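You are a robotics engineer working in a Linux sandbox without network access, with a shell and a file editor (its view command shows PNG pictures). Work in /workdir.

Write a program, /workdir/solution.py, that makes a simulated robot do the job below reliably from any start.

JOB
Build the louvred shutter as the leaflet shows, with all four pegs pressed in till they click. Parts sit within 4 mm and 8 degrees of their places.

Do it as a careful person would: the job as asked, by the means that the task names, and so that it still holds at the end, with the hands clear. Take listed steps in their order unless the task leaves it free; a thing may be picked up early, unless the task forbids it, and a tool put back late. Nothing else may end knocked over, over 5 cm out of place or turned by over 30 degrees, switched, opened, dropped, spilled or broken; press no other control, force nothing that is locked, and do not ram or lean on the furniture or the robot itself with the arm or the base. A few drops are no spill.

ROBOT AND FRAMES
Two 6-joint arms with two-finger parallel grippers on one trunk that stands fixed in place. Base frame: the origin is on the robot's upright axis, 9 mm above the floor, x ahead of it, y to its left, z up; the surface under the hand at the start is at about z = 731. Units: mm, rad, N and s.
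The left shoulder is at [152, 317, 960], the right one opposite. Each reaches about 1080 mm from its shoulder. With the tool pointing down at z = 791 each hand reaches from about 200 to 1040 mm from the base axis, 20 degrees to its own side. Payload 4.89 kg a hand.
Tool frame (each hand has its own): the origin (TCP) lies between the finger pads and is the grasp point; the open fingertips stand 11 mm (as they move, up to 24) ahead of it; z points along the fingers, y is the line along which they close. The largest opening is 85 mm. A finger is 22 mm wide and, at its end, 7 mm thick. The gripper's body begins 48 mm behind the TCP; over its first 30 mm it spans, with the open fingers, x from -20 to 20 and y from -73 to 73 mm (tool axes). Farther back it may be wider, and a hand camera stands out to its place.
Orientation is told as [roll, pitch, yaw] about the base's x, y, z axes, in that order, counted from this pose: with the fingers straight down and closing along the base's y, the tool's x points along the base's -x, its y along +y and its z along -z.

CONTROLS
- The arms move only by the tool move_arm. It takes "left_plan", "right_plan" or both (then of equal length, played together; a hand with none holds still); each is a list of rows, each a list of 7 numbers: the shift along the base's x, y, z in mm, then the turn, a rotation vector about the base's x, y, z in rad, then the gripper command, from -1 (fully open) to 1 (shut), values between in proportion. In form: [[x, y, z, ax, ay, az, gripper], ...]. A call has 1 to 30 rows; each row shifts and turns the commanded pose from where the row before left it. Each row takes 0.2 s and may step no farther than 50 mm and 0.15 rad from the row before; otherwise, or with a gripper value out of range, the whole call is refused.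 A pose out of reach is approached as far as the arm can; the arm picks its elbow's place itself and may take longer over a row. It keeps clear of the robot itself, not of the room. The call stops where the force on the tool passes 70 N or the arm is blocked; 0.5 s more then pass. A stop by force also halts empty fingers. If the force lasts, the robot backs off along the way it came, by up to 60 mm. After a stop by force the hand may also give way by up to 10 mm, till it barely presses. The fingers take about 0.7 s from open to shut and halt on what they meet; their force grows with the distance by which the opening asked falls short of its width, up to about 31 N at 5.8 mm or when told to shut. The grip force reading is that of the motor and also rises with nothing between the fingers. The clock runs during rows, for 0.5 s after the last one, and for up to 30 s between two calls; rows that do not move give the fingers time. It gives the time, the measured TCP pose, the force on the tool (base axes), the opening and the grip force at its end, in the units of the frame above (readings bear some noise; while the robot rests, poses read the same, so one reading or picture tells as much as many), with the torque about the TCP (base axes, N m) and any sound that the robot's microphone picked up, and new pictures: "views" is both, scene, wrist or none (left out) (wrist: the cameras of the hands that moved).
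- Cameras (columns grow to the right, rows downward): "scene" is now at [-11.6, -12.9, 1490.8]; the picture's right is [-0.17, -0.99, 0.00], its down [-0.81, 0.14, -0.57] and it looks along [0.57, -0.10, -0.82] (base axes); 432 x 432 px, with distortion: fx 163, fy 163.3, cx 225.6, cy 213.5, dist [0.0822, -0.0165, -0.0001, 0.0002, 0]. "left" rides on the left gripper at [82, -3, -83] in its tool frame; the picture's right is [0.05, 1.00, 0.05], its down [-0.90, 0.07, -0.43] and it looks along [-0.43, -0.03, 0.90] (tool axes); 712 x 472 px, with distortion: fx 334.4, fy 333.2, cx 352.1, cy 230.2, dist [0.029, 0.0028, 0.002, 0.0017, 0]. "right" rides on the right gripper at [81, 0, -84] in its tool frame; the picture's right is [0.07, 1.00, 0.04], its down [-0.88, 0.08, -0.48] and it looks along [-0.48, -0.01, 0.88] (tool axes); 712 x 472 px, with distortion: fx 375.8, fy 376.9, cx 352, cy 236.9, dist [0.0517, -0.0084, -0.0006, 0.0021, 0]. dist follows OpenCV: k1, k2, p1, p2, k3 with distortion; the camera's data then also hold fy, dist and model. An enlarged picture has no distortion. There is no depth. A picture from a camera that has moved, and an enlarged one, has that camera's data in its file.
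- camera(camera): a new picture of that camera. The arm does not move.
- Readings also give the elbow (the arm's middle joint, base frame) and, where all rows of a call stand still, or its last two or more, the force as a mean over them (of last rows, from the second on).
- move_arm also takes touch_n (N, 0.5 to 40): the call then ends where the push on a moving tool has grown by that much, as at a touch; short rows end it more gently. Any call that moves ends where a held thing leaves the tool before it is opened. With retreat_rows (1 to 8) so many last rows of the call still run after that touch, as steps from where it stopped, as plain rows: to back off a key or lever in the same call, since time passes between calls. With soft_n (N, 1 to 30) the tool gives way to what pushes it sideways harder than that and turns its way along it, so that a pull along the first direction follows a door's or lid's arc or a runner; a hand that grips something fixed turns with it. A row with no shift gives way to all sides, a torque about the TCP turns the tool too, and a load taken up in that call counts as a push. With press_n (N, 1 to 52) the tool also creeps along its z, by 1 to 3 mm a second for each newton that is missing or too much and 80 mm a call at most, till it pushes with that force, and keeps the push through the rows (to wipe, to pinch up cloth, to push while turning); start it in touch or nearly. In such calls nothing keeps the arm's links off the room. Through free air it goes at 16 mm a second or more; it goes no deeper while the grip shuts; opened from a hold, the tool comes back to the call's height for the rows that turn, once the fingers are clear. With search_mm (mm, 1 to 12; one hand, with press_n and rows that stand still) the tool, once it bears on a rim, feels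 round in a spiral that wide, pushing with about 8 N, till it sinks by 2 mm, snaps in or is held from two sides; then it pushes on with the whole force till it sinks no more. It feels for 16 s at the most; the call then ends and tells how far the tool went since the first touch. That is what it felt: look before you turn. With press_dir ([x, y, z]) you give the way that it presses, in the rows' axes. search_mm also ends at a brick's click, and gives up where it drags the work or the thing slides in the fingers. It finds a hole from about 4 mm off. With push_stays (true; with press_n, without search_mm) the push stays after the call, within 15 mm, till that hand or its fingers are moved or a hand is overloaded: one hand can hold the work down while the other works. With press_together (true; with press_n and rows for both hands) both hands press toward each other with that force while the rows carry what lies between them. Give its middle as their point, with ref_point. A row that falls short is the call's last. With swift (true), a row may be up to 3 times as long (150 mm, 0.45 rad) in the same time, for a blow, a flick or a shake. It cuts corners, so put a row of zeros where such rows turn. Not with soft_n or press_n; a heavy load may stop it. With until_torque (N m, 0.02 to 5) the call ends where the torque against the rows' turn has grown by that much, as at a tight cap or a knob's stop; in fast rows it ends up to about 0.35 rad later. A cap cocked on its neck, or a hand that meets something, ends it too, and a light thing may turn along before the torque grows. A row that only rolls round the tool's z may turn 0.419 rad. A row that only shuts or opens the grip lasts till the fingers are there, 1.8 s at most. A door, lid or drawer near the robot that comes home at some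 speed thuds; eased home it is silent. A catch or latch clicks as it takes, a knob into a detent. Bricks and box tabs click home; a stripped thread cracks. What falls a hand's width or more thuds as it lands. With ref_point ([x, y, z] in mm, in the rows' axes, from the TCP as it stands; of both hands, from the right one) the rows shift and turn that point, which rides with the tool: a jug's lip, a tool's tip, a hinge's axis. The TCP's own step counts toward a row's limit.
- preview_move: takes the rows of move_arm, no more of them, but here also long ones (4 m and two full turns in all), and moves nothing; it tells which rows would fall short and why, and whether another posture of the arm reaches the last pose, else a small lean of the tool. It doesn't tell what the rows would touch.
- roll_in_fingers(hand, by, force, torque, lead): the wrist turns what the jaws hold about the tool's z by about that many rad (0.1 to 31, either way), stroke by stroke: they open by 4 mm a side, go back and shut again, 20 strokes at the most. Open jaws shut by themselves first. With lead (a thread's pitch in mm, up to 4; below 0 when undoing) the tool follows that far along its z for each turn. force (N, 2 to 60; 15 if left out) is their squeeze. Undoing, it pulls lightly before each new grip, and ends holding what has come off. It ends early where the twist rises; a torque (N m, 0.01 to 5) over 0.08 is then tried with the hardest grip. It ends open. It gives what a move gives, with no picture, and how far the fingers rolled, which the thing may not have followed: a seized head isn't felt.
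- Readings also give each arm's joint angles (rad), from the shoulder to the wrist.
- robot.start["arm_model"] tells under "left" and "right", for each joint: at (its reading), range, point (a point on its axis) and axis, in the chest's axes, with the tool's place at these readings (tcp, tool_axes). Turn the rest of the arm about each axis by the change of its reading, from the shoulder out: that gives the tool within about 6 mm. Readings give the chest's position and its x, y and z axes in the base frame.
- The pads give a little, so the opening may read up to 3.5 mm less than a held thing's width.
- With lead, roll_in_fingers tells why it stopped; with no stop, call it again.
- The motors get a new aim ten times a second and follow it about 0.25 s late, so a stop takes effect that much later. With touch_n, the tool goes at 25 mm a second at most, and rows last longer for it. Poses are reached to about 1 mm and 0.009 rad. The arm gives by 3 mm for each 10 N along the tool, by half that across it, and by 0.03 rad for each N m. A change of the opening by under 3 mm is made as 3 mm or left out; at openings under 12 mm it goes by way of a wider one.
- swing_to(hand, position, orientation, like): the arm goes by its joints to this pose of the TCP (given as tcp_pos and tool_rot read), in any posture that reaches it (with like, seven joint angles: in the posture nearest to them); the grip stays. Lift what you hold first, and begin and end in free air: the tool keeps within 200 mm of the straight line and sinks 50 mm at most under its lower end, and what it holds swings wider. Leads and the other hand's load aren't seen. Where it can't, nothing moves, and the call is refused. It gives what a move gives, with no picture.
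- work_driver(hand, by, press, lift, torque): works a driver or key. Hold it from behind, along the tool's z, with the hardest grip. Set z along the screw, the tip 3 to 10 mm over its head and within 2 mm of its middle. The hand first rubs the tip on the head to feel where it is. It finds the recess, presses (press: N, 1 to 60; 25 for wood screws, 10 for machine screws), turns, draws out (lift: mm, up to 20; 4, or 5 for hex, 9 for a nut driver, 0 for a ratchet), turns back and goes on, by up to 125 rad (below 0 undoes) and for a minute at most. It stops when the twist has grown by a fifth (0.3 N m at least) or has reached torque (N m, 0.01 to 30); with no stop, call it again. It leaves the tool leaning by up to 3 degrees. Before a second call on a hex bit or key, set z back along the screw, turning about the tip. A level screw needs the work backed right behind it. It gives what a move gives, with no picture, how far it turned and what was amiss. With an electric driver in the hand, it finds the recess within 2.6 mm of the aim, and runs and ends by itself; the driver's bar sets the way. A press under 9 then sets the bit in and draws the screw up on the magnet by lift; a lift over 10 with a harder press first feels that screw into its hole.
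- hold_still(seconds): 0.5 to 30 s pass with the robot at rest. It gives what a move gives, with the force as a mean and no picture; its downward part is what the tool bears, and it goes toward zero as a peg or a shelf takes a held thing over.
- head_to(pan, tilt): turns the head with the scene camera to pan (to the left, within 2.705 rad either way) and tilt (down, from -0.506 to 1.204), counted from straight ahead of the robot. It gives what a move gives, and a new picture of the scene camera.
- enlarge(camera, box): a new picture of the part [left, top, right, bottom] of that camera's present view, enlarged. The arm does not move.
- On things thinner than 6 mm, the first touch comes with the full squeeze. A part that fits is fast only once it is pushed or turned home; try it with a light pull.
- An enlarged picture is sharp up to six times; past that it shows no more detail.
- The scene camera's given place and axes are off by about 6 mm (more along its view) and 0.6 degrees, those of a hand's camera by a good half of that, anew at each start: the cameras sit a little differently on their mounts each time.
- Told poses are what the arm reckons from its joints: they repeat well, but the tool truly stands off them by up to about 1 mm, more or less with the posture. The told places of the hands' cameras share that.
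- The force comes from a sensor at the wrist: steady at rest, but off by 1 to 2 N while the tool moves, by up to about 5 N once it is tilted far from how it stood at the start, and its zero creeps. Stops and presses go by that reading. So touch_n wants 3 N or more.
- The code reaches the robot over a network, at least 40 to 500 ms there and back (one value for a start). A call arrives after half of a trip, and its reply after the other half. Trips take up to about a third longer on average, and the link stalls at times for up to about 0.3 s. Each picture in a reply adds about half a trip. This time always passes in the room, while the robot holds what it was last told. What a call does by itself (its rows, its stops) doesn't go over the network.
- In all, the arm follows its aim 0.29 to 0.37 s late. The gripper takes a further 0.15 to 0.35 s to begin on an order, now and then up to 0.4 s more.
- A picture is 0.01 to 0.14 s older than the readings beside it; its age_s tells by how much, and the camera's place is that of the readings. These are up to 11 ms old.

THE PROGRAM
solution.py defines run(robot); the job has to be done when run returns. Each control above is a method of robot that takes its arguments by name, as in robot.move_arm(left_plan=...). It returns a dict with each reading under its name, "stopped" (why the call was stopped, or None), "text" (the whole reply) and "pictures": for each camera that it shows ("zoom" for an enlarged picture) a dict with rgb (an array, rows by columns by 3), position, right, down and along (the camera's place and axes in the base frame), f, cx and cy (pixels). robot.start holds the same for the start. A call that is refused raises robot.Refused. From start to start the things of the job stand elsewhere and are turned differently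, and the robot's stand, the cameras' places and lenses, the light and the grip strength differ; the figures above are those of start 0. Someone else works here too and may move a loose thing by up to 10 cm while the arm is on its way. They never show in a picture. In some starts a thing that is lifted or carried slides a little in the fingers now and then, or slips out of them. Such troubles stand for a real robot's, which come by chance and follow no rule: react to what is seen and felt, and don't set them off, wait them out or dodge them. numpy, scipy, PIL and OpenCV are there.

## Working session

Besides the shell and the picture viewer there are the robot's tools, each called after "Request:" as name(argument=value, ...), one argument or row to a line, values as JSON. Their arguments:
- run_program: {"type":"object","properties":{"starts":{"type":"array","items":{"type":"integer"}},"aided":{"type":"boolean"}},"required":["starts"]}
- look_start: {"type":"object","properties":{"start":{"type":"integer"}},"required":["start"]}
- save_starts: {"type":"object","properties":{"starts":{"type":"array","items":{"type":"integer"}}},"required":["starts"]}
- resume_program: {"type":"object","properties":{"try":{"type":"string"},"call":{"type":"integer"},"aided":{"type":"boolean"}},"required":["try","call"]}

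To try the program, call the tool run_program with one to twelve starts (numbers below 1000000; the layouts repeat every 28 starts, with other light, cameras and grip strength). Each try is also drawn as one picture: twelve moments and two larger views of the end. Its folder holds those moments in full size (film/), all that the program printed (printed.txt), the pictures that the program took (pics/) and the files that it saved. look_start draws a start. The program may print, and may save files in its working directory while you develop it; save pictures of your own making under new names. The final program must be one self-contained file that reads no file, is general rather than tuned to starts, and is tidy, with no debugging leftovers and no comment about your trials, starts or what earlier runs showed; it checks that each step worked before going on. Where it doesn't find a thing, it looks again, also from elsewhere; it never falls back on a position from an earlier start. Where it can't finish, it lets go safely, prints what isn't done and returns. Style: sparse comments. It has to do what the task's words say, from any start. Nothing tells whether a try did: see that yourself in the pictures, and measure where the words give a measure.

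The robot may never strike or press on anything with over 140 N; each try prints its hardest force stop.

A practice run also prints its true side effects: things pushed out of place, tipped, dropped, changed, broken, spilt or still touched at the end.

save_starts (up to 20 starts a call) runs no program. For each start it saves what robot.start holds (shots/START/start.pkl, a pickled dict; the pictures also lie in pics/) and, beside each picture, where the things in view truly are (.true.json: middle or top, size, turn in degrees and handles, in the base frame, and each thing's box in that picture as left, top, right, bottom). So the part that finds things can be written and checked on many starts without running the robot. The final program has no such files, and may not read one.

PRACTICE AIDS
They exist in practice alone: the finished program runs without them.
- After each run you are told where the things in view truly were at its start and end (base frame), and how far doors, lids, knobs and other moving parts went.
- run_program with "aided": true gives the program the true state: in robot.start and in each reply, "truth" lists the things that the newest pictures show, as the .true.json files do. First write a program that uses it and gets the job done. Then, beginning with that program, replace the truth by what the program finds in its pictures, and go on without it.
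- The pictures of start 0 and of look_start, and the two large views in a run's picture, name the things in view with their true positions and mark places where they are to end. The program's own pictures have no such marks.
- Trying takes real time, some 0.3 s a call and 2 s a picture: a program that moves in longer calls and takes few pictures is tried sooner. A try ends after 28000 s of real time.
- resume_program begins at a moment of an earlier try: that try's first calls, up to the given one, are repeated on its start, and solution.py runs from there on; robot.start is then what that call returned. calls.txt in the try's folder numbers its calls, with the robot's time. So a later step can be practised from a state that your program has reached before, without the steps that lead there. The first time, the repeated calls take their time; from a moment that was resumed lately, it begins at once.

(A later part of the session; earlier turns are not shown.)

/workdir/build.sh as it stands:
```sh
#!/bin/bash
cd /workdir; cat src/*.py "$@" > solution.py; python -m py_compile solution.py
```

```bash
cd /workdir && ./build.sh dev/debug.py && cat src/75_scout.py
```

```text
# ----------------------------------------------------------- finding things

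class Scout(Bench):
    def above(self, point, height):
        return np.r_[point[:2], self.table + height]

    def middle(self, height):
        return self.above((830, 830 * np.sin(self.bearing)), height)

    def over_frame(self, points):
        return (abs(place(inv(self.frame.pose), points)[..., :2]) < (160, 120)).all(-1)

    def inland(self, point):
        """How far a point lies within the area that must be table, since things stand all round it."""
        outline = cv2.convexHull(np.concatenate([box.corners() for box in self.boxes()])[:, :2].astype(np.float32))
        return cv2.pointPolygonTest(outline, point[:2].tolist(), True)

    def of_kind(self, shape):
        return [part for part in self.loose if part.shape is shape]

    def open_seats(self, kind):
        taken = [at(part.pose) for part in self.built if part.shape is kind.shape]
        return [seat for seat in kind.seats if all(length(at(seat) - spot) > 15 for spot in taken)]

    def missing(self, shape):
        return {SLAT: 8, STRIP: 2, PEG: 4}[shape] - sum(part.shape is shape for part in self.parts())

    def note(self, shape, found, least):
        """Keeps the best of some (pose, support) pairs as loose parts."""
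        best = distinct(shape, [(support, pose) for pose, support in found if support > least])
        self.loose += [Part(shape, pose) for _, pose in best[:max(self.missing(shape), 0)]]

    def spot_frame(self, views):
        hits = sweep(views, FRAME, headings(self.table, 4, 180), self.middle(45), (260, 600), 7, 1200, 60)
        guesses = [pose @ turn(Z, a) for _, pose in hits[:2] for a in (0, np.pi)]
        return best_fit(views, FRAME, guesses, (15, 15, 10, 0.01, 0.01, 0.05), 12)

    def find_frame(self):
        """Turns the head till the frame shows."""
        for swing, tilt in ((0, 0.76), (0.4, 0.7), (-0.4, 0.7), (0, 0.95), (0, 0.55)):
            self.bearing = self.robot.start["head pan, tilt"][0] + swing
            self.scene.lens = View(self.robot.head_to(pan=self.bearing, tilt=tilt)["pictures"]["scene"])
            views = self.overview()
            pose, support = self.spot_frame(views)
            if support > 0.45:
                self.frame = Part(FRAME, pose)
                for linkage in (hand.linkage for hand in self.hands):
                    linkage.outmost = max(linkage.outmost, SECTOR + linkage.side * heading(at(pose)))
                return
        raise Setback("the frame was not found")

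    def find_leaflet(self):
        behind = at(self.frame.pose) + (230, 0, 130)
        views = [self.scene.zoom(behind, 450)]
        hits = sweep(views, LEAFLET, headings(self.frame.pose[2, 3], 4, 100), behind, 250, 10, 100, 60)
        pose, support = best_fit(views, LEAFLET, [p for _, p in hits[:3]], (20, 20, 2, FIXED, 0.01, 0.06), 20, self.frame.boxes())
        if support > 0.2:
            self.fixtures[LEAFLET] = Part(LEAFLET, pose)

    def calibrate(self, hand):
        """Learns how the hand's camera truly sits, from views of the frame."""
        sightings, pose = [], flat_pose(at(self.frame.pose), heading(self.frame.pose[:3, 0]))
        for sight, roll in (((0, -0.3, -1), 1.6), ((0.2, 0, -1), 0), ((0.6, 0.3, -1), 0.3), ((0, 0.3, -1), -1.6), ((0.5, 0, -1), -2.7)):
            views = [self.peer(place(pose, RAIL_TOP * Z), 300, sight, roll, [hand]).look()]
            guesses = [p for rise in (-16, 0, 16)
                       for _, p in sweep(views, FRAME, headings(pose[2, 3] + rise, 1.5, 6, heading(pose[:3, 0])),
                                         place(pose, (44 + rise) * Z), 50, 4)[:1]]
            found, support = best_fit(views, FRAME, guesses, (10, 10, 15, 0.01, 0.01, 0.03), 10)
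            if support > 0.5:
                sightings.append((views[0], found))
        if len(sightings) < 3:
            raise Setback("the frame did not show in the hand's camera")
        pose, mount, support = adjust_mount(sightings, pose, (30, 30, 30, FIXED, FIXED, 0.05), (3, 3, 6, 0.008, 0.008, 0.008))
        if support < 0.2:
            raise Setback("the views of the frame disagree")
        self.frame.pose, self.table, hand.camera.mount = pose, pose[2, 3], mount

    def survey(self):
        self.find_frame()
        self.find_leaflet()
        for hand in self.hands:
            self.calibrate(hand)
        views = self.overview()
        seen, support = self.spot_frame(views)
        if support < 0.4 or length(at(seen) - at(self.frame.pose)) > 60:
            raise Setback("the cameras disagree about the frame")
        self.scene.mount = adjust_mount([(v, seen) for v in views], self.frame.pose, np.full(6, FIXED), (6, 6, 12, 0.012, 0.012, 0.012))[1]
        for view in views:
            view.pose = nudged(view.told, self.scene.mount)
        self.find_leaflet()
        self.spot_strips(views)

    def fit_frame(self, views, guess, play, covered=()):
        others = self.boxes(self.frame, *self.built) + [box for hand in self.hands for box in hand.carried()] + list(covered)
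        return fit(views, dressed(self.built), guess, (play, play, 1, 0.002, 0.002, play / 150), 2 * play, others)

    def view_frame(self, spot=0, distance=290, sight=-Z, hands=None):
        """Looks down on the frame, which may have been moved. Gives the views and the frame's pose in them."""
        thought, whole = self.frame.pose, not self.open_seats(SLATS)
        view = self.peer(place(thought, (spot, 0, 70)), distance, thought[:3, :3] @ sight, None, hands, whole * thought[:3, 0]).look()
        covered = [STRIP.boxes[0].moved(thought @ seat) for seat in self.open_seats(STRIPS) if whole]
        shape, (pose, support) = dressed(self.built), self.fit_frame([view], thought, 3, covered)
        if support < 0.8:
            hits = sweep([view], shape, headings(self.table, 3, 150, heading(thought[:3, 0])), self.above(at(thought), 45), 130, 5)
            guesses = [hit @ shift(x * X) for _, hit in hits[:2] for x in (0, -30, 30, -60, 60)]
            moved = [self.fit_frame([view], guess, 3, covered) for guess in guesses]
            pose, support = ranked([view], shape, [(pose, support), *(pair for pair in moved if pair[1] > support + 0.06)])[0]
        if support < 0.45:
            raise Setback("the frame is not where it was")
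        self.frame.pose = flat_pose(self.above(at(pose), 0), heading(pose[:3, 0]))
        return [view], pose

    def check_frame(self, views):
        """The frame's pose as a laden hand's views have it. They show little of it, so they only refine what is known."""
        pose, support = self.fit_frame(views, self.frame.pose, 1.5)
        if support > 0.52 and length(at(pose) - at(self.frame.pose)) < 3:
            return pose
        if not self.setbacks or 0 < support < 0.4 - 0.1 * self.setbacks:
            raise Setback("the frame does not show where it was")
        return self.frame.pose

    def find_board(self, views, shape, near, guesses=()):
        known = self.fixtures.get(shape)
        others = self.boxes(known)

        def likeliest(poses):
            return ranked(views, shape, [fit(views, shape, pose, (5, 5, 0.5, FIXED, FIXED, 0.03), 5, others) for pose in poses], others)[0]

        hits = sweep(views, shape, headings(self.table, 3), self.above(near, 20), 130, 3, 260, 8, others)
        pose, support = likeliest([*guesses, *(pose for _, pose in hits[:6]), known.pose if known else shift(self.above(near, 0))])
        if support > 0.3 and shape is RACK:
            pose, support = likeliest(pose @ shift(np.outer(range(-45, 46, 9), X)))
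        if support > 0.5:
            self.fixtures.setdefault(shape, Part(shape, pose)).pose = pose
        return support > 0.5

    def spot_strips(self, views):
        others = self.boxes(self.fixtures.get(TRAY))
        hits = distinct(STRIP, sweep(views, STRIP, headings(self.table + 24, 3, 180), self.middle(30), (300, 800), 4, 600, 25, others))
        self.note(STRIP, [fit(views, STRIP, pose, (6, 4, 3, 0.1, 0.01, 0.03), 6, others) for _, pose in hits[:6]], 0.5)
        near = [self.fixtures[TRAY]] if TRAY in self.fixtures else self.of_kind(STRIP)
        if near:
            self.find_board(views, TRAY, np.mean([at(part.pose) for part in near], 0))

    def check_tray(self, views):
        """Notes just where the tray is and where pegs stand on it, since the fingers pass close to them."""
        if TRAY in self.fixtures and self.find_board(views, TRAY, at(self.fixtures[TRAY].pose)):
            self.forget(PEG)
            centre, others = self.above(at(self.fixtures[TRAY].pose), 43), self.boxes()
            hits = sweep(views, KNOB, [shift(self.above(0 * X, 31))], centre, 130, 1.5, 260, 10, others)
            self.note(PEG, [fit(views, KNOB, pose, (2, 2, 1, 0.01, 0.01, FIXED), 3, others) for _, pose in hits[:10]], 0.65)

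    def spot_slats(self, near):
        centre = self.above(near, 35)
        views, others = [self.peer(centre + 25 * Z, 305).look()], self.boxes(self.fixtures.get(RACK))
        hits = distinct(SLAT, sweep(views, SLAT, headings(self.table + 30, 3, 180), centre, 200, 3, 80, 15, others))
        guesses = [pose for _, pose in hits if not self.over_frame(at(pose))][:12]
        if self.setbacks and guesses:
            views.append(self.peer(centre + 25 * Z, 305, self.rng.choice((-0.3, 0.3)) * guesses[0][:3, 0] - Z).look())
        lengthwise, spread = shift(np.outer((0, -9, 9, -18, 18, -27, 27), Y)), (4, 6, 0.3, 0.003, 0.03, 0.04)
        self.note(SLAT, [best_fit(views, SLAT, pose @ lengthwise, spread, 5, others, 0.7) for pose in guesses], 0.52)
        racked = [part.pose for part in self.of_kind(SLAT)]
        rows = [flat_pose(self.above(np.mean(at(np.array(racked)), 0), 0), heading(pose[:3, 0])) for pose in racked[:1]]
        self.find_board(views, RACK, centre, [row @ shift(x * X) for row in rows for x in range(-126, 127, 18)])

    def rested(self, views, shape, pose, support, others):
        """The pose of a slat or strip made level on the nearest surface, if the views allow that."""
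        normal = np.round(0.7 * pose[2, :3])
        rise = min(self.table + SURFACES + abs(normal) @ shape.boxes[0].half - pose[2, 3], key=abs)
        if length(pose[2, :3] - normal) > 0.2 or abs(rise) > 2.5 or abs(pose[2, :3] @ shape.ends[0]) > 0.04:
            return pose
        level = stepped(pose, rise * Z, np.cross(pose[:3, :3] @ normal, Z))
        level, level_support = fit(views, shape, level, sliding(shape, normal, 3, FIXED, FIXED), 4, others)
        return level if level_support > 0.75 * support else pose

    def stray(self, views, shape, near):
        """The pose of a slat or strip that lies near a place in any way, or None."""
        others = self.boxes()
        known = [box for part in self.parts() if part.shape.colour is shape.colour for box in part.boxes()]
        guesses = fill_silhouettes(views, shape, self.above(near, 0), known, others, self.rng)
        flat, on_edge = turn(shape.ends[0], (np.pi / 2, 0) if shape is SLAT else (0, np.pi / 2))
        for (height, stance), view in itertools.product(((6, flat), (26, flat), (48, flat), (20, on_edge)), views[::2]):
            hits = sweep([view], STRIP_ON_EDGE if shape is STRIP and stance is on_edge else shape,
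                         headings(self.table + height, 3, 180) @ stance, self.above(near, height), 150, 4, 300, 25, others)
            guesses += [pose for _, pose in hits[:1]]
        found = [fit(views, shape, pose, (5, 5, 5, 0.1, 0.1, 0.1), 9, others) for pose in guesses]
        for pose, support in ranked(views, shape, found, others):
            hull = place(pose, shape.hull)
            if support > 0.4 and np.mean([view.sees(hull, others) for view in views]) > 0.25 \
                    and all(box.distance(at(pose)) > 2 for part in self.of_kind(shape) for box in part.boxes()) \
                    and clearance(hull[None], np.zeros(len(hull)), self.obstacles())[0] > (-14 if shape is SLAT else -3):
                return self.rested(views, shape, pose, support, others)
        return None

    def hunt(self, shape, near):
        sights = np.array(((0.6, 0, -1), (0, 0.5, -1), (0, 0, -1), (0, -0.5, -1), (-0.65, 0, -1))) @ self.frame.pose[:3, :3].T
        views = [self.peer(self.above(near, 60), 290, sight).look() for sight in sights]
        while self.missing(shape) > 0 and (pose := self.stray(views, shape, near)) is not None:
            self.loose.append(Part(shape, pose))

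    def hunt_through(self, shape, places):
        tried = []
        for near in places:
            if self.missing(shape) > 0 and all(length((near - other)[:2]) > 90 for other in tried):
                tried.append(near)
                with contextlib.suppress(OutOfSight):
                    self.hunt(shape, near)

    def losses(self, shape):
        """Where parts that are now missed were let fall or last seen."""
        known = [at(part.pose) for part in self.parts() if part.shape is shape]
        unmatched = [at(part.pose) for part in self.doubted.get(shape, ()) if all(length(at(part.pose) - spot) > 10 for spot in known)]
        return [hand.lost_at for hand in self.hands if hand.lost_at is not None] + unmatched

    def find_slats(self):
        views = self.overview()
        if RACK in self.fixtures:
            self.spot_slats(at(self.fixtures[RACK].pose))
        for near in patches(views, teal, self.middle(35), (330, 800), self.boxes())[:2]:
            if not self.of_kind(SLAT) and not self.over_frame(near):
                self.spot_slats(near)
        blots = patches(views, teal, self.middle(20), (330, 800), self.boxes())
        self.hunt_through(SLAT, [*self.losses(SLAT), *blots[:3], at(self.frame.pose)])

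    def find_strips(self):
        views = self.overview()
        count = len(self.loose)
        self.spot_strips(views)
        self.loose, spotted = self.loose[:count], self.loose[count:]
        for strip in spotted:
            close = [self.peer(self.above(at(strip.pose), 55), 270, side * strip.pose[:3, 1] - Z).look() for side in (-0.35, 0.35)]
            ray = unit(at(strip.pose) - at(views[0].pose))
            guesses = [shift(k * ray) @ strip.pose @ turn(X, roll) for k in (0, -12, 12, 24) for roll in (0, -0.4, 0.4)]
            self.note(STRIP, [best_fit(close, STRIP, guesses, (5, 5, 5, 0.2, 0.03, 0.03), 8, self.boxes())], 0.62)
            self.check_tray(close)
        blots = patches(views, white, self.middle(20), (250, 700), self.boxes())
        self.hunt_through(STRIP, [*self.losses(STRIP), *(at(strip.pose) for strip in spotted), at(self.frame.pose), *blots[:3]])

    def could_be_peg(self, views, pose, others):
        seen = [Match(view, KNOB, pose, 1, others).sought / max(Match(view, KNOB, pose, 1).sought, 1) for view in views]
        colours = np.array([view.sample(view.project(level_grid(head(pose), 4, 1))) for view in views])
        return np.mean(seen) > 0.45 and np.mean(colours[..., 0] > colours[..., 1]) > 0.6 \
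            and place(pose, PEG.hull)[:, 2].min() > self.table - 4.5 and all(box.distance(head(pose)) > 3 for box in others)

    def confirm_peg(self, point):
        others = self.boxes()
        views = [self.peer(point, 230).zoom(point, 55)]
        pose, merit = peg_close_up(views[0], point, 25, others)
        if merit < 0.4:
            return
        ray, lying = unit(at(pose) - at(views[0].pose)), pose[2, 2] < 0.7
        aside = unit(np.cross(pose[:3, 2], Z)) if lying else X
        views.append(self.peer(head(pose), 230, ray + np.copysign(0.6, aside[0]) * aside).zoom(at(pose), 55))
        on_its_head = shift(head(pose) + head(np.eye(4))) @ DOWN
        for stance in [pose] if lying else [pose, on_its_head]:
            pose, support = range_peg(views, stance, others)
            if support > 0.57 and self.could_be_peg(views, pose, others):
                across, axis = (X, pose[2, 2] * Z) if abs(pose[2, 2]) > 0.985 else (Z, pose[:3, 2])
                self.loose.append(Part(PEG, axes_pose(at(pose), across, axis)))
                return

    def peg_views(self, home):
        """Yields pictures in which to look for pegs, with the area of each, the likeliest first."""
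        for near in *(hand.lost_at for hand in self.hands if hand.lost_at is not None), home:
            with contextlib.suppress(OutOfSight):
                yield [self.peer(self.above(near, 60), 290).look()], near, 250
        yield self.overview(), self.middle(0), (330, 800)
        spots = place(flat_pose(self.above(at(self.frame.pose), 60), self.bearing), grid((-190, 0, 190), range(-690, 700, 230), (0,)))
        for near in sorted(spots, key=lambda spot: length(spot - home)):
            with contextlib.suppress(OutOfSight):
                yield [self.peer(near, 220).look()], near, 160

    def find_pegs(self):
        home, hints, tried = at(self.fixtures.get(TRAY, self.frame).pose), [], []

        def promise(hint):
            merit, point, _ = hint
            return merit * (1 - length(point - home) / 4000) * 0.7 ** sum(length((point - spot)[:2]) < 15 for spot in self.barren)

        def follow(least, most):
            for _, point, eye in sorted((hint for hint in hints if promise(hint) > least), key=promise, reverse=True):
                known = [box for part in self.parts() if part.shape is PEG for box in part.boxes()]
                beyond, missing = point + 50 * unit(point - eye), self.missing(PEG)
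                fresh = all(length((point - other)[:2]) > 12 for other in tried) and not hidden(beyond[None], eye, known, 2)[0]
                if fresh and most and missing > 0:
                    most -= 1
                    tried.append(point)
                    with contextlib.suppress(OutOfSight):
                        self.confirm_peg(point)
                    self.barren += [point] * (self.missing(PEG) == missing)

        hints += [(1, head(part.pose), head(part.pose) + Z) for part in self.doubted.get(PEG, ())]
        for views, centre, half in self.peg_views(home):
            eye, others = at(views[0].pose), self.boxes()
            hints += [(merit, head(pose), eye) for merit, pose in peg_hints(views, self.table, centre, half, others)]
            hints += [(merit, point, eye) for view in views for merit, point in specks(view, self.above(centre, 12), half, others)]
            follow(0.2, 6)
            if self.missing(PEG) <= 0:
                return
        follow(0.05, 25)

    def forget(self, shape):
        self.doubted[shape] = self.of_kind(shape) or self.doubted.get(shape, ())
        self.loose = [part for part in self.loose if part.shape is not shape]

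    def find(self, shape):
        {SLAT: self.find_slats, STRIP: self.find_strips, PEG: self.find_pegs}[shape]()
        for hand in self.hands if self.missing(shape) <= 0 else ():
            hand.lost_at = None
```

Request:
run_program(
  starts=[2087],
  aided=true,
)

```text
start 2087: the program ran to its end; ended at 1499 s after 619 calls; force stops 0; side effects: none; picture: runs/048_start2087/film.png
truly, at the start (base frame, mm): white shutter frame middle [801.0, 105.0, 759.0], turned -87.0 degrees; teal slat middle [1020.0, -169.0, 766.0], turned 3.0 degrees; teal slat middle [984.0, -171.0, 766.0], turned 3.0 degrees; teal slat middle [948.0, -172.0, 766.0], turned 3.0 degrees; teal slat middle [912.0, -174.0, 766.0], turned 3.0 degrees; teal slat middle [876.0, -176.0, 766.0], turned 3.0 degrees; teal slat middle [840.0, -178.0, 766.0], turned 3.0 degrees; teal slat middle [804.0, -179.0, 766.0], turned 3.0 degrees; teal slat middle [768.0, -181.0, 766.0], turned 3.0 degrees; white cover strip middle [753.0, 430.0, 760.0], turned 106.0 degrees; white cover strip middle [827.0, 461.0, 760.0], turned 98.0 degrees; wooden peg middle [924.0, 409.0, 754.0], turned 4.0 degrees; wooden peg middle [886.0, 436.0, 767.0], turned 162.0 degrees; wooden peg middle [869.0, 494.0, 767.0], turned 41.0 degrees; wooden peg middle [974.0, -315.0, 744.0], turned -105.0 degrees; peg board middle [825.0, 450.0, 754.0], turned 16.0 degrees
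truly, at the end (base frame, mm): white shutter frame middle [802.0, 106.0, 759.0], turned -86.0 degrees; teal slat middle [808.0, 2.0, 758.0], turned -86.0 degrees; teal slat middle [798.0, 182.0, 758.0], turned 94.0 degrees; teal slat middle [795.0, 212.0, 758.0], turned -86.0 degrees; teal slat middle [799.0, 152.0, 758.0], turned -86.0 degrees; teal slat middle [805.0, 62.0, 758.0], turned 94.0 degrees; teal slat middle [807.0, 32.0, 758.0], turned -86.0 degrees; teal slat middle [801.0, 122.0, 758.0], turned -86.0 degrees; teal slat middle [803.0, 92.0, 758.0], turned 94.0 degrees; white cover strip middle [898.0, 112.0, 784.0], turned 94.0 degrees; white cover strip middle [706.0, 100.0, 784.0], turned -87.0 degrees; wooden peg middle [904.0, 12.0, 785.0], turned 143.0 degrees; wooden peg middle [712.0, 1.0, 785.0], turned -75.0 degrees; folded red t-shirt middle [750.0, 859.0, 767.0], turned -84.0 degrees; folded red t-shirt middle [761.0, 853.0, 746.0], turned -86.0 degrees; pink wrapped soap middle [951.0, 770.0, 746.0], turned -89.0 degrees
Setback: a part slipped from the fingers.
Setback: the part does not show in the fingers.
Setback: no slat can be gripped.
Setback: no slat can be gripped.
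Setback: the part does not show in the fingers.
```

```bash
cd /workdir && grep -v -e "feel" -e "  ! " runs/048_start2087/log.txt | cut -c1-220 | head -150
```

```text
[37 69s r66] survey [800.9 105.5 735.7] r[  0.    0.  -86.6] loose ['ST', 'ST'] ['LEAFLET', 'TRAY']
[53 101s r104]   fit stray SLAT 0.52 d [-0.4 -5.8 -2.9] r[ 0.7 12.5  0. ] true [-3.   1.3 -0.7]
[53 101s r104]   fit stray SLAT 0.52 d [2.7 1.  2.4] r[ 0.1 12.4 -0. ] true [-3.   1.3 -0.6]
[53 101s r104]   fit stray SLAT 0.52 d [ 0.5  5.4 -3.1] r[ -0.8 -12.4   0. ] true [ 3.  -1.3 -0.7]
[53 101s r104]   fit stray SLAT 0.52 d [2.6 1.1 2.6] r[-0.2 12.5 -0.1] true [-3.   1.3 -0.6]
[53 101s r104]   fit stray SLAT 0.53 d [-1.7 -5.4 -2.6] r[0.3 7.5 0.1] true [-1.7  1.1 -0.2]
[53 101s r105]   fit stray SLAT 0.34 d [-43.4  15.2 -24.7] r[-0.2  1.   0.1] true [18.8 -1.2 17.7]
[53 101s r105]   fit stray SLAT 0.15 d [-43.4 -10.8 -23.7] r[-0.   0.9 -0.2] true [ 18.9 -31.2  17.8]
[53 101s r105]   fit stray SLAT 0.04 d [10.   2.8 -3.9] r[-1.   5.4  3.9] true [-12.7   2.1 -17.1]
[53 101s r105]   fit stray SLAT 0.14 d [-23.6  -2.   -4.3] r[-0.3  0.9  0.4] true [19.1 22.8 17.8]
[53 101s r105]   fit stray SLAT 0.15 d [-23.6  -8.5  -3.2] r[-0.   1.  -0.1] true [ 19.1 -22.6  17.9]
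[53 101s r105]   fit stray SLAT 0.33 d [-1.7 -2.1  2.3] r[-0.1  1.1  0. ] true [19.  -1.3 17.9]
[53 101s r105]   fit stray SLAT 0.35 d [ -1.7 -10.    1.9] r[-0.1  1.1  0. ] true [19.  -1.4 17.9]
[53 101s r106]   fit stray SLAT 0.33 d [-1.7 -2.1  2.3] r[-0.1  1.1  0. ] true [19.  -1.3 17.9]
[53 101s r106]   fit stray SLAT 0.56 d [-6.7  5.2  9.9] r[ 0.1 -0.5  0.1] true [-1.1 -1.2  0.4]
[53 101s r106]   fit stray SLAT 0.52 d [-5.  -0.6 10. ] r[ 0.2 -7.4  0.2] true [-3.1 -1.3  0.7]
[53 101s r106]   fit stray SLAT 0.10 d [-1.9  1.8  9.8] r[ -0.3 -10.1   0.1] true [ -4.2 -41.9   1.1]
[53 101s r106]   fit rested SLAT 0.54 d [-0.2  0.   0. ] r[-0.  -0.  -0.1] true [-0.9 -1.2  0.3]
[53 101s r107]   fit stray SLAT 0.54 d [70.8  2.8 30. ] r[ 0.  -0.   3.1] true [-0.9 -1.2  0.3]
[53 101s r107] stray [ 984.8 -169.8  765.7] r[ 0.  -0.   3.1]
[53 101s r113]   fit stray SLAT 0.49 d [ 1.9 -0.3  2.6] r[0.  9.3 0. ] true [-2.2  1.2 -0.2]
[53 101s r113]   fit stray SLAT 0.49 d [ 0.   5.9 -0.1] r[  0.4 -11.3   0.1] true [-2.1 -1.1  0.2]
[53 101s r113]   fit stray SLAT 0.51 d [-2.1 -1.3  2.4] r[ -0.6 -11.3  -0.1] true [ 2.6 -1.2 -0.3]
[53 101s r113]   fit stray SLAT 0.52 d [-2.2  1.2 -2.9] r[-0.4 11.3  0.1] true [2.6 1.2 0.3]
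[53 101s r113]   fit stray SLAT 0.59 d [-0.2  5.3 -0.1] r[ 0.2 -7.7 -0.1] true [-1.6 -1.3  0.2]
[53 101s r114]   fit stray SLAT 0.16 d [-37.    1.3 -22. ] r[ -0.1 -14.6  -0. ] true [16.2 28.7 11.9]
[53 101s r114]   fit stray SLAT 0.15 d [-38.2  -9.9 -22.1] r[ 0.1 -8.6 -0.4] true [ 16.4 -32.1  13.6]
[53 101s r114]   fit stray SLAT 0.31 d [-19.7   2.5 -12. ] r[-0.1 -4.8  0. ] true [16.7 -1.1 14.8]
[53 101s r114]   fit stray SLAT 0.31 d [-18.7   2.2  -7.9] r[-0.1 -8.5  0. ] true [16.6 -1.1 13.7]
[53 101s r114]   fit stray SLAT 0.32 d [-18.7 -16.3  -9. ] r[ 0.  -8.3 -0.3] true [16.6 -2.4 13.7]
[53 101s r114]   fit stray SLAT 0.28 d [ 0.5 -2.1 -0.6] r[-0.1 -0.1  0. ] true [17.2 -1.1 16.4]
[53 101s r114]   fit stray SLAT 0.28 d [ 0.5 -2.1 -0.6] r[-0.1 -0.1  0. ] true [17.2 -1.1 16.4]
[53 101s r115]   fit stray SLAT 0.01 d [11.1  2.7  5.3] r[-1.5 -4.8 -6.1] true [  5.5  -0.  -13.8]
[53 101s r115]   fit stray SLAT 0.56 d [-4.3  7.4 10.3] r[ 0.2 -7.6 -2.7] true [-3.  -1.2  0.4]
[53 101s r115]   fit stray SLAT 0.56 d [-5.1 -0.8 10.3] r[ 0.3 -7.5  0.2] true [-3.  -1.1  0.4]
[53 101s r115]   fit stray SLAT 0.12 d [-1.9  9.3 10.4] r[  0.2 -23.1   2.9] true [ -8.  -47.3   3. ]
[53 101s r115]   fit rested SLAT 0.50 d [-2.3  0.   0. ] r[ 0.  -0.  -0.2] true [-0.8 -1.2  0.3]
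[53 101s r115]   fit stray SLAT 0.50 d [106.7   4.8  30. ] r[ 0.  -0.   3.1] true [-0.8 -1.2  0.3]
[53 101s r115] stray [1020.7 -167.8  765.7] r[ 0.  -0.   3.1]
[53 101s r115] find SLAT missing 0 [ 877 -175  766] [ 915 -173  766] [ 953 -171  766] [ 838 -177  766] [ 805 -179  766] [ 769 -181  766] [ 985 -170  766] [1021 -168  766]
[53 101s r122] plan_pick right [ 952.8 -170.8  765.6] grasp 116 [  0.  -20.7  23.8] w6 tilt 16 cam [ 0.1 -1.  -0.2]
[60 142s r150] jaws right 0 -> 7.2 at [ 948.3 -190.5  788.2] tilt 15 cam [ 0.1 -1.  -0.2]
[62 144s r155]   fit check_hold SLAT 0.49 d [ 0.1 -0.6  0.2] r[ 0.3 -0.8  0.3] true [-0.2 -2.   0.5]
[65 156s r171]   fit measure_hold SLAT 0.45 d [ -1.  -14.9  -7.4] r[-16.2   3.7  -0.2] true [0.8 1.  6.1]
[67 165s r182]   fit check_hold SLAT 0.55 d [-0.1  0.6  2.2] r[ 1.1 -0.3 -0. ] true [ 0.5 -0.2  3.1]
[70 174s r194]   fit measure_hold SLAT 0.83 d [  0.6 -10.5   2.1] r[-18.1  -1.8   0.4] true [ 0.7 -0.1  0.5]
[70 174s r194]   fit fit_frame WORK 0.84 d [0.1 0.2 0. ] r[ 0.   0.  -0.1] 
[76 184s r210]   fit check_hold SLAT 0.66 d [-0.2 -0.   0. ] r[-0.  -0.5  0. ] true [ 0.9  0.3 -0.4]
[77 186s r213] jaws right 13 -> 12.7 at [777.  196.6 778.9] tilt 36 cam [-1.   0.  -0.1]
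[80 193s r218]   fit fit_frame WORK 0.78 d [-0.6  0.3  0.4] r[ 0.   0.1 -0. ] 
[80 193s r219]   fit fit_frame WORK 0.78 d [-0.6  0.3  0.4] r[ 0.   0.1 -0. ] 
[80 193s r219]   fit fit_frame WORK 0.46 d [-0.2  0.3  0.4] r[ 0.  -0.1 -0. ] 
[80 193s r219]   fit fit_frame WORK 0.45 d [-0.3  0.3  0.4] r[ 0.  0. -0.] 
[80 193s r219]   fit fit_frame WORK 0.43 d [-0.3  0.3  0.4] r[ 0. -0. -0.] 
[80 193s r219]   fit fit_frame WORK 0.44 d [-0.3  0.3  0.4] r[ 0.  0. -0.] 
[80 193s r219]   fit fit_frame WORK 0.44 d [ 4.5 -1.4  0.4] r[ 0.  0. -0.] 
[80 193s r219]   fit fit_frame WORK 0.45 d [ 4.5 -1.4  0.4] r[ 0.  0. -0.] 
[80 193s r219]   fit fit_frame WORK 0.41 d [ 4.4 -1.5  0.4] r[ 0.  0. -0.] 
[80 193s r219]   fit fit_frame WORK 0.78 d [ 4.2 -1.4  0.4] r[ 0.   0.1 -0. ] 
[80 193s r219]   fit fit_frame WORK 0.38 d [ 4.4 -1.5  0.4] r[ 0.  0. -0.] 
[80 193s r219]   fit sitting SLAT 0.97 d [-0.2 -0.  -1. ] r[0.  0.6 0. ] true [ 0.9  0.  -0.3]
[80 193s r219] fill DONE 1
[80 193s r224] plan_pick right [ 838.3 -177.5  765.7] grasp 102 [  0.  -20.   22.2] w6 tilt 6 cam [ 0.1 -1.  -0. ]
[85 209s r238]   fit close_in SLAT 0.66 d [ 8.4 -0.9 -2.1] r[-0.4 -3.   0.1] true [-0.5 -1.  -0.8]
[88 217s r243] jaws right 0 -> 6.1 at [ 848.6 -197.6  788.9] tilt 3 cam [ 0.1 -1.   0. ]
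[90 219s r247]   fit check_hold SLAT 0.75 d [ 0.   0.2 -0.3] r[ 0.2 -0.2  0.1] true [-0.1 -0.2 -0.3]
[91 222s r249] SETBACK play a part slipped from the fingers
[93 225s r252]   fit fit_frame WORK 0.78 d [ 0.2 -0.4  0. ] r[ 0.   0.1 -0. ] 
[93 225s r252]   fit fit_frame WORK 0.78 d [ 0.2 -0.4  0. ] r[ 0.   0.1 -0. ] 
[93 225s r252]   fit fit_frame WORK 0.46 d [ 0.5 -0.4  0.2] r[ 0.  0. -0.] 
[93 225s r253]   fit fit_frame WORK 0.47 d [ 0.5 -0.4  0.2] r[-0.  0. -0.] 
[93 225s r253]   fit fit_frame WORK 0.42 d [ 0.5 -0.4  0.2] r[ 0.  0. -0.] 
[93 225s r253]   fit fit_frame WORK 0.44 d [ 0.5 -0.4  0.2] r[-0.  0. -0.] 
[93 225s r253]   fit fit_frame WORK 0.42 d [0.7 1.  0.2] r[ 0.  0. -0.] 
[93 225s r253]   fit fit_frame WORK 0.37 d [0.7 1.  0.2] r[ 0. -0. -0.] 
[93 225s r253]   fit fit_frame WORK 0.46 d [0.7 1.  0.2] r[ 0.  0. -0.] 
[93 225s r253]   fit fit_frame WORK 0.34 d [0.7 1.  0.2] r[ 0. -0. -0.] 
[93 225s r253]   fit fit_frame WORK 0.78 d [0.4 1.  0. ] r[ 0.   0.1 -0. ] 
[95 229s r256]   fit fit_frame WORK 0.78 d [-0.1 -0.   0.1] r[0.  0.1 0. ] 
[95 229s r256]   fit fit_frame WORK 0.78 d [-0.1 -0.   0.1] r[0.  0.1 0. ] 
[95 229s r256]   fit fit_frame WORK 0.46 d [ 0.3 -0.1  0.2] r[ 0. -0.  0.] 
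[95 229s r256]   fit fit_frame WORK 0.43 d [ 0.2 -0.1  0.2] r[0. 0. 0.] 
[95 229s r256]   fit fit_frame WORK 0.42 d [ 0.3 -0.1  0.2] r[ 0. -0.  0.] 
[95 229s r256]   fit fit_frame WORK 0.36 d [ 0.2 -0.1  0.2] r[-0.  0. -0.] 
[95 229s r257]   fit fit_frame WORK 0.36 d [ 5.  -1.8  0.3] r[-0.  0. -0.] 
[95 229s r257]   fit fit_frame WORK 0.43 d [ 5.  -1.8  0.2] r[0. 0. 0.] 
[95 229s r257]   fit fit_frame WORK 0.29 d [ 4.9 -1.9  0.3] r[-0.  0. -0.] 
[95 229s r257]   fit fit_frame WORK 0.78 d [ 4.7 -1.8  0.1] r[0.  0.1 0. ] 
[95 229s r257]   fit fit_frame WORK 0.24 d [ 4.9 -1.9  0.3] r[-0.  0. -0.] 
[95 229s r257]   fit sitting SLAT 0.00 d [ 0.  0. 32.] r[-0.  0.  0.] true [-24.    0.5 -50.4]
[114 270s r310]   fit stray SLAT 0.70 d [-2.7 -5.4  2.1] r[ -0.4 -18.6  -2.5] true [-0.7 -1.2  0.2]
[114 270s r310]   fit stray SLAT 0.70 d [ 5.   3.5 -0.9] r[-0.9  3.9  3.2] true [-0.8  1.2 -0.2]
[114 270s r310]   fit stray SLAT 0.70 d [2.8 4.8 1.8] r[ 0.5 19.7 -2.3] true [0.6 1.2 0.2]
[114 270s r310]   fit stray SLAT 0.70 d [ 2.4 -5.  -2. ] r[  0.5 -18.9   1.9] true [ 0.7 -1.2 -0.2]
[114 270s r310]   fit stray SLAT 0.70 d [ 2.1 -4.  -1.7] r[  0.8 -20.8   2.8] true [ 0.6 -1.2 -0.2]
[114 270s r311]   fit stray SLAT 0.14 d [-0.3 22.3  0.6] r[-19.4 -14.5 -25.6] true [-22.7  21.   85.2]
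[114 270s r311]   fit stray SLAT 0.03 d [ 1.2 -6.  -3.4] r[1.6 4.5 4.3] true [-38.9  31.9  94.9]
[114 270s r311]   fit stray SLAT 0.70 d [1.7 8.1 0.5] r[ 0.3 -7.9  7.7] true [ 0.8 -1.2 -0.2]
[114 270s r311]   fit stray SLAT 0.70 d [ 1.7 -3.8 -0.1] r[ 0.3 -7.9  7.6] true [ 0.8 -1.2 -0.2]
[114 270s r312]   fit stray SLAT 0.70 d [1.7 0.1 0.1] r[ 0.3 -7.9  7.6] true [ 0.8 -1.2 -0.2]
[114 270s r312]   fit stray SLAT 0.70 d [23.6 -3.9 -0.1] r[ 0.4 -8.   7.7] true [ 0.9 -1.2 -0.2]
[114 270s r312]   fit stray SLAT 0.70 d [23.6  0.1  0.1] r[ 0.4 -8.   7.7] true [ 0.9 -1.2 -0.2]
[114 270s r312]   fit stray SLAT 0.70 d [23.6  8.1  0.6] r[ 0.4 -8.   7.7] true [ 0.9 -1.1 -0.2]
[114 270s r313]   fit stray SLAT 0.74 d [ -0.4  11.4 -12.1] r[6.6 4.2 3.4] true [-16.8  -1.6  14.6]
[114 270s r313]   fit stray SLAT 0.65 d [ -2.4 -12.5 -12.2] r[ 6.1 10.8  3.7] true [-16.4  -1.9  13. ]
[114 270s r313]   fit stray SLAT 0.74 d [  2.8  -8.6 -12.1] r[6.6 5.4 0.5] true [-16.7  -1.8  14.2]
[114 270s r313]   fit stray SLAT 0.70 d [-13.9 -17.8  24.3] r[ 4.  82.2  8.1] true [ 0.8 -1.2 -0.2]
[114 270s r313] stray [ 834.  -147.9  759.9] r[ 4.  82.2  8.1]
[114 270s r323]   fit stray SLAT 0.55 d [ 2.   6.7 -2.7] r[-0.5 -3.6 -0.3] true [-1.1 -2.1  2.3]
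[114 270s r323]   fit stray SLAT 0.55 d [-2.8 -6.6 -3.7] r[ 0.9  3.1 -1. ] true [1.2 2.1 2.3]
[114 270s r323]   fit stray SLAT 0.33 d [ 6.1 -4.9  5.4] r[ 1.  -2.9  2.6] true [-3.1  1.5 -4. ]
[114 270s r324]   fit stray SLAT 0.55 d [-3.2  6.6  4.3] r[ 0.5 -2.   0.6] true [ 0.9 -2.1 -2.2]
[114 270s r324]   fit stray SLAT 0.55 d [-3.9  6.6  3.8] r[ 0.9 -4.2  0.4] true [ 1.  -2.1 -2.3]
[114 270s r324]   fit stray SLAT 0.14 d [-0.3 22.3  0.6] r[-19.4 -14.5 -25.6] true [-22.7  21.   85.2]
[114 270s r324]   fit stray SLAT 0.03 d [ 1.2 -6.  -3.4] r[1.6 4.5 4.3] true [-38.9  31.9  94.9]
[114 270s r324]   fit stray SLAT 0.14 d [ 3.3 12.5  0.1] r[ -7.3   3.  -14.8] true [-21.6  39.9  47.4]
[114 270s r325]   fit stray SLAT 0.00 d [-0. -0. -0.] r[ 0.  0. -0.] true [ 2.7 -5.3 -7.6]
[114 270s r325]   fit stray SLAT 0.00 d [-0. -0.  0.] r[ 0.  0. -0.] true [ 2.7 -1.3 -7.8]
[114 270s r325]   fit stray SLAT 0.70 d [23.3 -4.  -0. ] r[ 0.4 -8.9  7.8] true [ 1.2 -1.1 -0.3]
[114 270s r325]   fit stray SLAT 0.68 d [22.7  0.2  0.7] r[ 0.5 -5.6  8.3] true [ 1.7 -1.3 -0.8]
[114 270s r325]   fit stray SLAT 0.67 d [23.4  8.4  0.6] r[ 0.2 -9.   7. ] true [ 1.1 -1.4 -0.3]
[114 270s r325]   fit stray SLAT 0.05 d [-0.   8.7 -3.5] r[-0.5 -3.8  4.5] true [55.1 58.7 10.9]
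[114 270s r325]   fit stray SLAT 0.03 d [-8.4  1.7 -1.4] r[  3.6  -3.6 -10.6] true [ 78.2 -49.6  10.8]
[114 270s r326]   fit stray SLAT 0.55 d [162.1 -38.8  40.5] r[-0.9 50.8  3.6] true [ 0.9 -2.1 -2.2]
[114 270s r326] stray [1010.  -168.9  776.1] r[-0.9 50.8  3.6]
[114 270s r333]   fit stray SLAT 0.78 d [-1.  -9.7 11. ] r[  9.3 -10.4   6.5] true [ 3.2 -2.1 -1.3]
[114 270s r333]   fit stray SLAT 0.00 d [-0. -0. -0.] r[ 0.  0. -0.] true [ 2.7 -5.3 -7.6]
[114 270s r333]   fit stray SLAT 0.00 d [-0. -0.  0.] r[ 0.  0. -0.] true [ 2.7 -1.3 -7.8]
[114 270s r333]   fit stray SLAT 0.70 d [23.3 -4.  -0. ] r[ 0.4 -8.9  7.8] true [ 1.2 -1.1 -0.3]
[114 270s r334]   fit stray SLAT 0.68 d [22.7  0.2  0.7] r[ 0.5 -5.6  8.3] true [ 1.7 -1.3 -0.8]
[114 270s r334]   fit stray SLAT 0.67 d [23.4  8.4  0.6] r[ 0.2 -9.   7. ] true [ 1.1 -1.4 -0.3]
[114 270s r334]   fit stray SLAT 0.02 d [0. 0. 0.] r[0. 0. 0.] true [-13.9 -18.9  23.3]
[114 270s r334] stray none
[124 312s r371]   fit stray SLAT 0.68 d [-16.   -4.  -10.2] r[ -0.3 -19.1   0.1] true [ 2.2 -2.5 -5. ]
[124 312s r371]   fit stray SLAT 0.29 d [-16.3 -16.8  -7.3] r[ -0.3 -18.7  -0.1] true [ 2.6 -9.8 -5.1]
[124 312s r371]   fit stray SLAT 0.26 d [-16.3 -16.   -7.5] r[ -0.3 -18.8  -0.1] true [  2.5 -14.6  -5.1]
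[124 312s r372]   fit stray SLAT 0.68 d [ 5.8 -8.1 -2.9] r[  2.7 -19.1  -0.5] true [ 2.4 -2.6 -5. ]
[124 312s r372]   fit stray SLAT 0.68 d [ 5.9 11.6 -5.4] r[ -0.3 -19.1   0.2] true [ 2.3 -2.3 -5. ]
[124 312s r372]   fit stray SLAT 0.68 d [ 5.9  3.7 -5.8] r[ -0.3 -19.1   0.1] true [ 2.3 -2.4 -5. ]
[124 312s r372]   fit stray SLAT 0.18 d [-10.2   7.1  10.1] r[-0.2 -4.5  0.3] true [-3.6 28.5  0.6]
[124 312s r372]   fit stray SLAT 0.80 d [-11.6   4.2  10.4] r[0.2 6.6 0.4] true [-0.1 -0.8 -0. ]
[124 312s r373]   fit stray SLAT 0.80 d [-11.7   0.3  10.3] r[0.2 6.4 0.4] true [-0.1 -0.9 -0. ]
[124 312s r373]   fit rested SLAT 0.77 d [2.1 0.1 0. ] r[ 0.   0.  -0.1] true [-2.2 -1.   0.3]
[124 312s r373]   fit stray SLAT 0.77 d [44.3  1.9 30. ] r[0.  0.  3.3] true [-2.2 -1.   0.3]
[124 312s r373] stray [1029.1 -167.9  765.7] r[0.  0.  3.3]
[124 312s r373] find SLAT missing 0 [ 882 -176  766] [ 773 -183  766] [ 918 -174  766] [ 810 -180  766] [ 834 -148  760] [1010 -169  776] [1029 -168  766]
[124 312s r379] plan_pick right [1010.  -168.9  776.1] grasp 220 [18.1 20.   0. ] w40 tilt 39 cam [-0.1  1.   0. ]
[128 334s r393]   fit close_in SLAT 0.56 d [-0.6 -0.5  2.1] r[-0.2 -1.3 -0.9] true [-3.3 -1.7  2.7]
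[131 342s r399] jaws right 0 -> 40.1 at [ 995.5 -150.8  791.5] tilt 39 cam [-0.1  1.   0. ]
[132 344s r403] plan_handover [ 780.  -250.   825.7] r[ -57.1  -25.  -106.3] (np.int64(0), np.int64(130))
```

```bash
cd /workdir && cat dev/xresume.py; cat /tmp/par.py; cat dev/sk.py dev/tm.py dev/cp.py; ls runs/047_start2087 | head; cat runs/047_start2087/printed.txt
```

```text
# practice only: go on from a resumed moment with _BUILT parts in place
_survey0=Job.survey; _adjust0=adjust_mount
def _adjust(sightings,pose,spread,ms):
    if spread[0]!=30: return _adjust0(sightings,pose,spread,ms)
    return _adjust0(sightings,flat_pose(np.array(_FRAME,float),heading(pose[:3,0])),(.5,.5,FIXED,FIXED,FIXED,.05),ms)
adjust_mount=_adjust
_ff=Job.find_frame
def _find_frame(j):
    _ff(j); j.frame.pose=flat_pose(np.array(_FRAME,float),np.radians(_YAW))
Job.find_frame=_find_frame
def _survey(j):
    global FRAME
    built=[Part(k.shape,s) for k in KINDS for s in k.seats][:_BUILT]; bare=FRAME; FRAME=dressed(built); _NAMES[id(FRAME)]='FRAME'; _S['keep']=FRAME
    try: _survey0(j)
    finally: FRAME=bare
    j.frame.shape=bare; j.loose=[]; j.built=built
    j.find_board([j.peer(j.above(np.array(_NEAR),50),300).look()],TRAY,np.array(_NEAR))
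    LOG('fixtures',[_NAMES[id(k)] for k in j.fixtures],[h.camera.mount*(1,1,1,1e3,1e3,1e3) for h in j.hands],j.scene.mount*(1,1,1,1e3,1e3,1e3))
    j.hands[0].lost_at=np.array(_LOST,float)
Job.survey=_survey
def _persist(self,step,*args):
    for self.setbacks in range(_FIRST*(step!=self.survey),6):
        try: return step(*args)
        except (Setback,self.robot.Refused) as setback: reason=str(setback); print(f"Setback: {reason}.")
    raise GiveUp(reason)
Job.persist=_persist
_run1=run
def run(robot):
    st=dict(robot.start); st['pictures']={c:robot.camera(camera=c)['pictures'][c] for c in('left','right','scene')}
    st.setdefault('head pan, tilt',[0,0.76])
    class R:
        start=st; Refused=robot.Refused
        def __getattr__(s,n): return getattr(robot,n)
    _run1(R())
_BUILT=9
_NEAR=(890,275,734)
_YAW=-99.0
_FRAME=(844.0,-66.0,734)
_LOST=(1000,215,800)
_FIRST=0
# sk.py run_start... : compact skeleton of a plain run (digits = number of moves in a row)
import sys,itertools
for r in sys.argv[1:]:
    L=[l.split() for l in open('runs/'+r.replace('_','_start')+'/calls.txt')]; s=''; last=0
    for k,g in itertools.groupby(L,key=lambda l:l[3]):
        g=list(g); n=int(g[0][0])
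        if n//50>last: last=n//50; s+=f' [{n}]'
        s+=(str(len(g)) if len(g)>1 else '') if k=='move_arm' else k[0]*len(g)
    print(r,s)
# tm.py run_start from [to] : call durations
import sys
L=[l.split() for l in open('runs/'+sys.argv[1].replace('_','_start')+'/calls.txt')]
out=[];t0=0
for l in L:
    n,t,name=int(l[0]),float(l[1]),l[3]
    if int(sys.argv[2])<=n<=int((sys.argv+[9999])[3]): out.append({'move_arm':f'{t-t0:.1f}','camera':f'C{n}','enlarge':f'E{n}'}.get(name,name))
    t0=t
print(' '.join(out))
# cp.py out.png run_start cols scale call...   : the program's own pictures by call number
import sys,glob,cv2,numpy as np
out,r,cols,sc=sys.argv[1],'runs/'+sys.argv[2].replace('_','_start'),int(sys.argv[3]),float(sys.argv[4])
calls=[int(l.split()[0]) for l in open(r+'/calls.txt') if l.split()[3] in('camera','enlarge','head_to')]
pics=sorted(glob.glob(r+'/pics/*.png'),key=lambda p:int(p.split('/')[-1].split('_')[0]))
pics=pics[len(pics)-len(calls):]
m=dict(zip(calls,pics)); T=[]
for c in [min(m,key=lambda k:abs(k-int(a)-0.1)) for a in sys.argv[5:]]:
    im=cv2.resize(cv2.imread(m[c]),(int(712*sc),int(472*sc)),interpolation=cv2.INTER_AREA)
    cv2.putText(im,str(c),(4,16),0,0.55,(0,255,255),2); T.append(im)
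while len(T)%cols: T.append(0*T[0])
cv2.imwrite(out,np.vstack([np.hstack(T[i:i+cols]) for i in range(0,len(T),cols)]))
calls.txt
film
film.png
pics
printed.txt
solution.py
Setback: no slat can be gripped.
Setback: no slat can be gripped.
Setback: no slat can be gripped.
Setback: no slat can be gripped.
Setback: no slat can be gripped.
Setback: no slat can be gripped.
Setback: no slat can be gripped.
Setback: no slat can be gripped.
Setback: no slat can be gripped.
Setback: the slat did not go in.
```

```bash
cd /workdir && ./build.sh && grep -e "plan_pick" -e "find SLAT" -e SETBACK -e "drag" -e "haul" -e "] stray" -e "fill" -e close_in runs/048_start2087/log.txt | cut -c1-200 | head -70; python dev/sk.py 047_2087
```

```text
[53 101s r107] stray [ 984.8 -169.8  765.7] r[ 0.  -0.   3.1]
[53 101s r115] stray [1020.7 -167.8  765.7] r[ 0.  -0.   3.1]
[53 101s r115] find SLAT missing 0 [ 877 -175  766] [ 915 -173  766] [ 953 -171  766] [ 838 -177  766] [ 805 -179  766] [ 769 -181  766] [ 985 -170  766] [1021 -168  766]
[53 101s r122] plan_pick right [ 952.8 -170.8  765.6] grasp 116 [  0.  -20.7  23.8] w6 tilt 16 cam [ 0.1 -1.  -0.2]
[80 193s r219] fill DONE 1
[80 193s r224] plan_pick right [ 838.3 -177.5  765.7] grasp 102 [  0.  -20.   22.2] w6 tilt 6 cam [ 0.1 -1.  -0. ]
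[85 209s r238]   fit close_in SLAT 0.66 d [ 8.4 -0.9 -2.1] r[-0.4 -3.   0.1] true [-0.5 -1.  -0.8]
[91 222s r249] SETBACK play a part slipped from the fingers
[114 270s r313] stray [ 834.  -147.9  759.9] r[ 4.  82.2  8.1]
[114 270s r326] stray [1010.  -168.9  776.1] r[-0.9 50.8  3.6]
[114 270s r334] stray none
[124 312s r373] stray [1029.1 -167.9  765.7] r[0.  0.  3.3]
[124 312s r373] find SLAT missing 0 [ 882 -176  766] [ 773 -183  766] [ 918 -174  766] [ 810 -180  766] [ 834 -148  760] [1010 -169  776] [1029 -168  766]
[124 312s r379] plan_pick right [1010.  -168.9  776.1] grasp 220 [18.1 20.   0. ] w40 tilt 39 cam [-0.1  1.   0. ]
[128 334s r393]   fit close_in SLAT 0.56 d [-0.6 -0.5  2.1] r[-0.2 -1.3 -0.9] true [-3.3 -1.7  2.7]
[156 405s r480] fill DONE 2
[156 405s r485] plan_pick right [ 917.8 -174.   765.5] grasp 116 [  0.  -20.7  23.8] w6 tilt 10 cam [ 0.1 -1.  -0.2]
[188 486s r579] fill DONE 3
[188 486s r583] plan_pick right [ 809.6 -180.3  765.7] grasp 102 [  0.  -20.   22.2] w6 tilt 0 cam [ 0.1 -1.   0. ]
[193 501s r595]   fit close_in SLAT 0.51 d [ 0.4  1.6 -5.4] r[ 0.6 -0.1  0.1] true [-0.  -2.3  1.7]
[210 534s r631] fill DONE 4
[210 534s r634] plan_pick right [ 773.4 -182.5  765.7] grasp 102 [  0.  -20.   22.2] w6 tilt 1 cam [ 0.1 -1.   0. ]
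[231 577s r682] fill DONE 5
[231 577s r684] plan_pick right [ 881.8 -176.   765.7] grasp 102 [  0.  -20.   22.2] w6 tilt 0 cam [ 0.1 -1.  -0. ]
[252 616s r729] fill DONE 6
[252 616s r730] plan_pick right [ 834.  -147.9  759.9] grasp 219 [15.6 20.   0. ] w40 tilt 11 cam [ 0.1 -1.  -0.1]
[283 686s r811] fill DONE 7
[293 715s r836] haul RACK [-38.4 -11.2   0. ] -> [-37.8 -10.9   0. ]
[293 715s r836] SETBACK plan_pick no slat can be gripped
[310 750s r880] find SLAT missing 0 [ 988 -181  766]
[319 779s r903] haul RACK [-38.4 -11.1   0. ] -> [-75.3 -21.4   0. ]
[319 779s r903] SETBACK plan_pick no slat can be gripped
[336 817s r948] find SLAT missing 0 [ 951 -191  766]
[336 817s r948] plan_pick right [ 950.8 -191.   765.7] grasp 117 [  0.  -22.4  33.8] w6 tilt 11 cam [ 0.1 -1.  -0.2]
[367 896s r1037] fill DONE 8
[383 936s r1080] plan_pick left [826.7 461.1 759.7] grasp 76 [30.   0.  21.6] w40 tilt 0 cam [ 0.1 -1.  -0. ]
[406 985s r1135] fill DONE 9
[406 985s r1136] plan_pick left [753.4 429.6 759.8] grasp 114 [21.5  0.  24. ] w40 tilt 20 cam [-0.3  0.9 -0.3]
[426 1020s r1182] fill DONE 10
[455 1077s r1260] plan_pick left [885.8 436.3 766.7] grasp 10 [ 0.   0.  31.3] w16 tilt 0 cam [ 0.3 -1.   0. ]
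[484 1150s r1368] fill DONE 11
[486 1155s r1380] plan_pick right [ 974.8 -314.9  744.8] grasp 250 [ 19.8   0.  -16.5] w8 tilt 16 cam [-0.2 -0.9 -0.3]
[527 1267s r1527] fill DONE 12
[529 1273s r1537] plan_pick left [869.4 493.8 766.5] grasp 10 [ 0.   0.  31.3] w16 tilt 0 cam [ 0.3 -1.   0. ]
[559 1344s r1637] fill DONE 13
[561 1349s r1645] plan_pick left [924.3 408.4 754.5] grasp 286 [16.3 -6.   0. ] w38 tilt 1 cam [-1.  -0.1  0. ]
[574 1385s r1676] plan_pick left [825.4 450.1 754.7] grasp 38 [18.4  0.  21.9] w16 tilt 45 cam [ 0.5 -0.5  0.7]
[605 1457s r1779] fill DONE 14
[618 1495s r1809] haul RACK [75.3 21.4 -0. ] -> [0.3 1.  0. ]
047_2087 h3eeeee2ccccc2ccccceeeeeeeeecccc [50]cccc4ccc6c3c2cc4cc5c3c [100]2cc4cc5c3ccc4cc5c3ccc4 [151]cc5c3ccc4cc5c3cc8cceeee [203]cccccccccc8cceeeeccccc [250]ccccc8cceeeeccccccccccceeee [302]ccccccccceeeeccccccccccceeee [352]ccccccccceeeeccccccccccceeee [402]ccccccccccceeeeccccccccc2c [450]c4cc4c6ccc2c5c3ccccc6 [501]cc5c2c5c3c2ceeeecccccc4c2c [550]8ccc4cc8ccceeeeeeeeeee [602]ee2ee4e2ece7ce6cee4eec [650]e7ce7c3ee4eece8ce6 [701]c2ee10ee4e2ece7ce8c [750]c8
```

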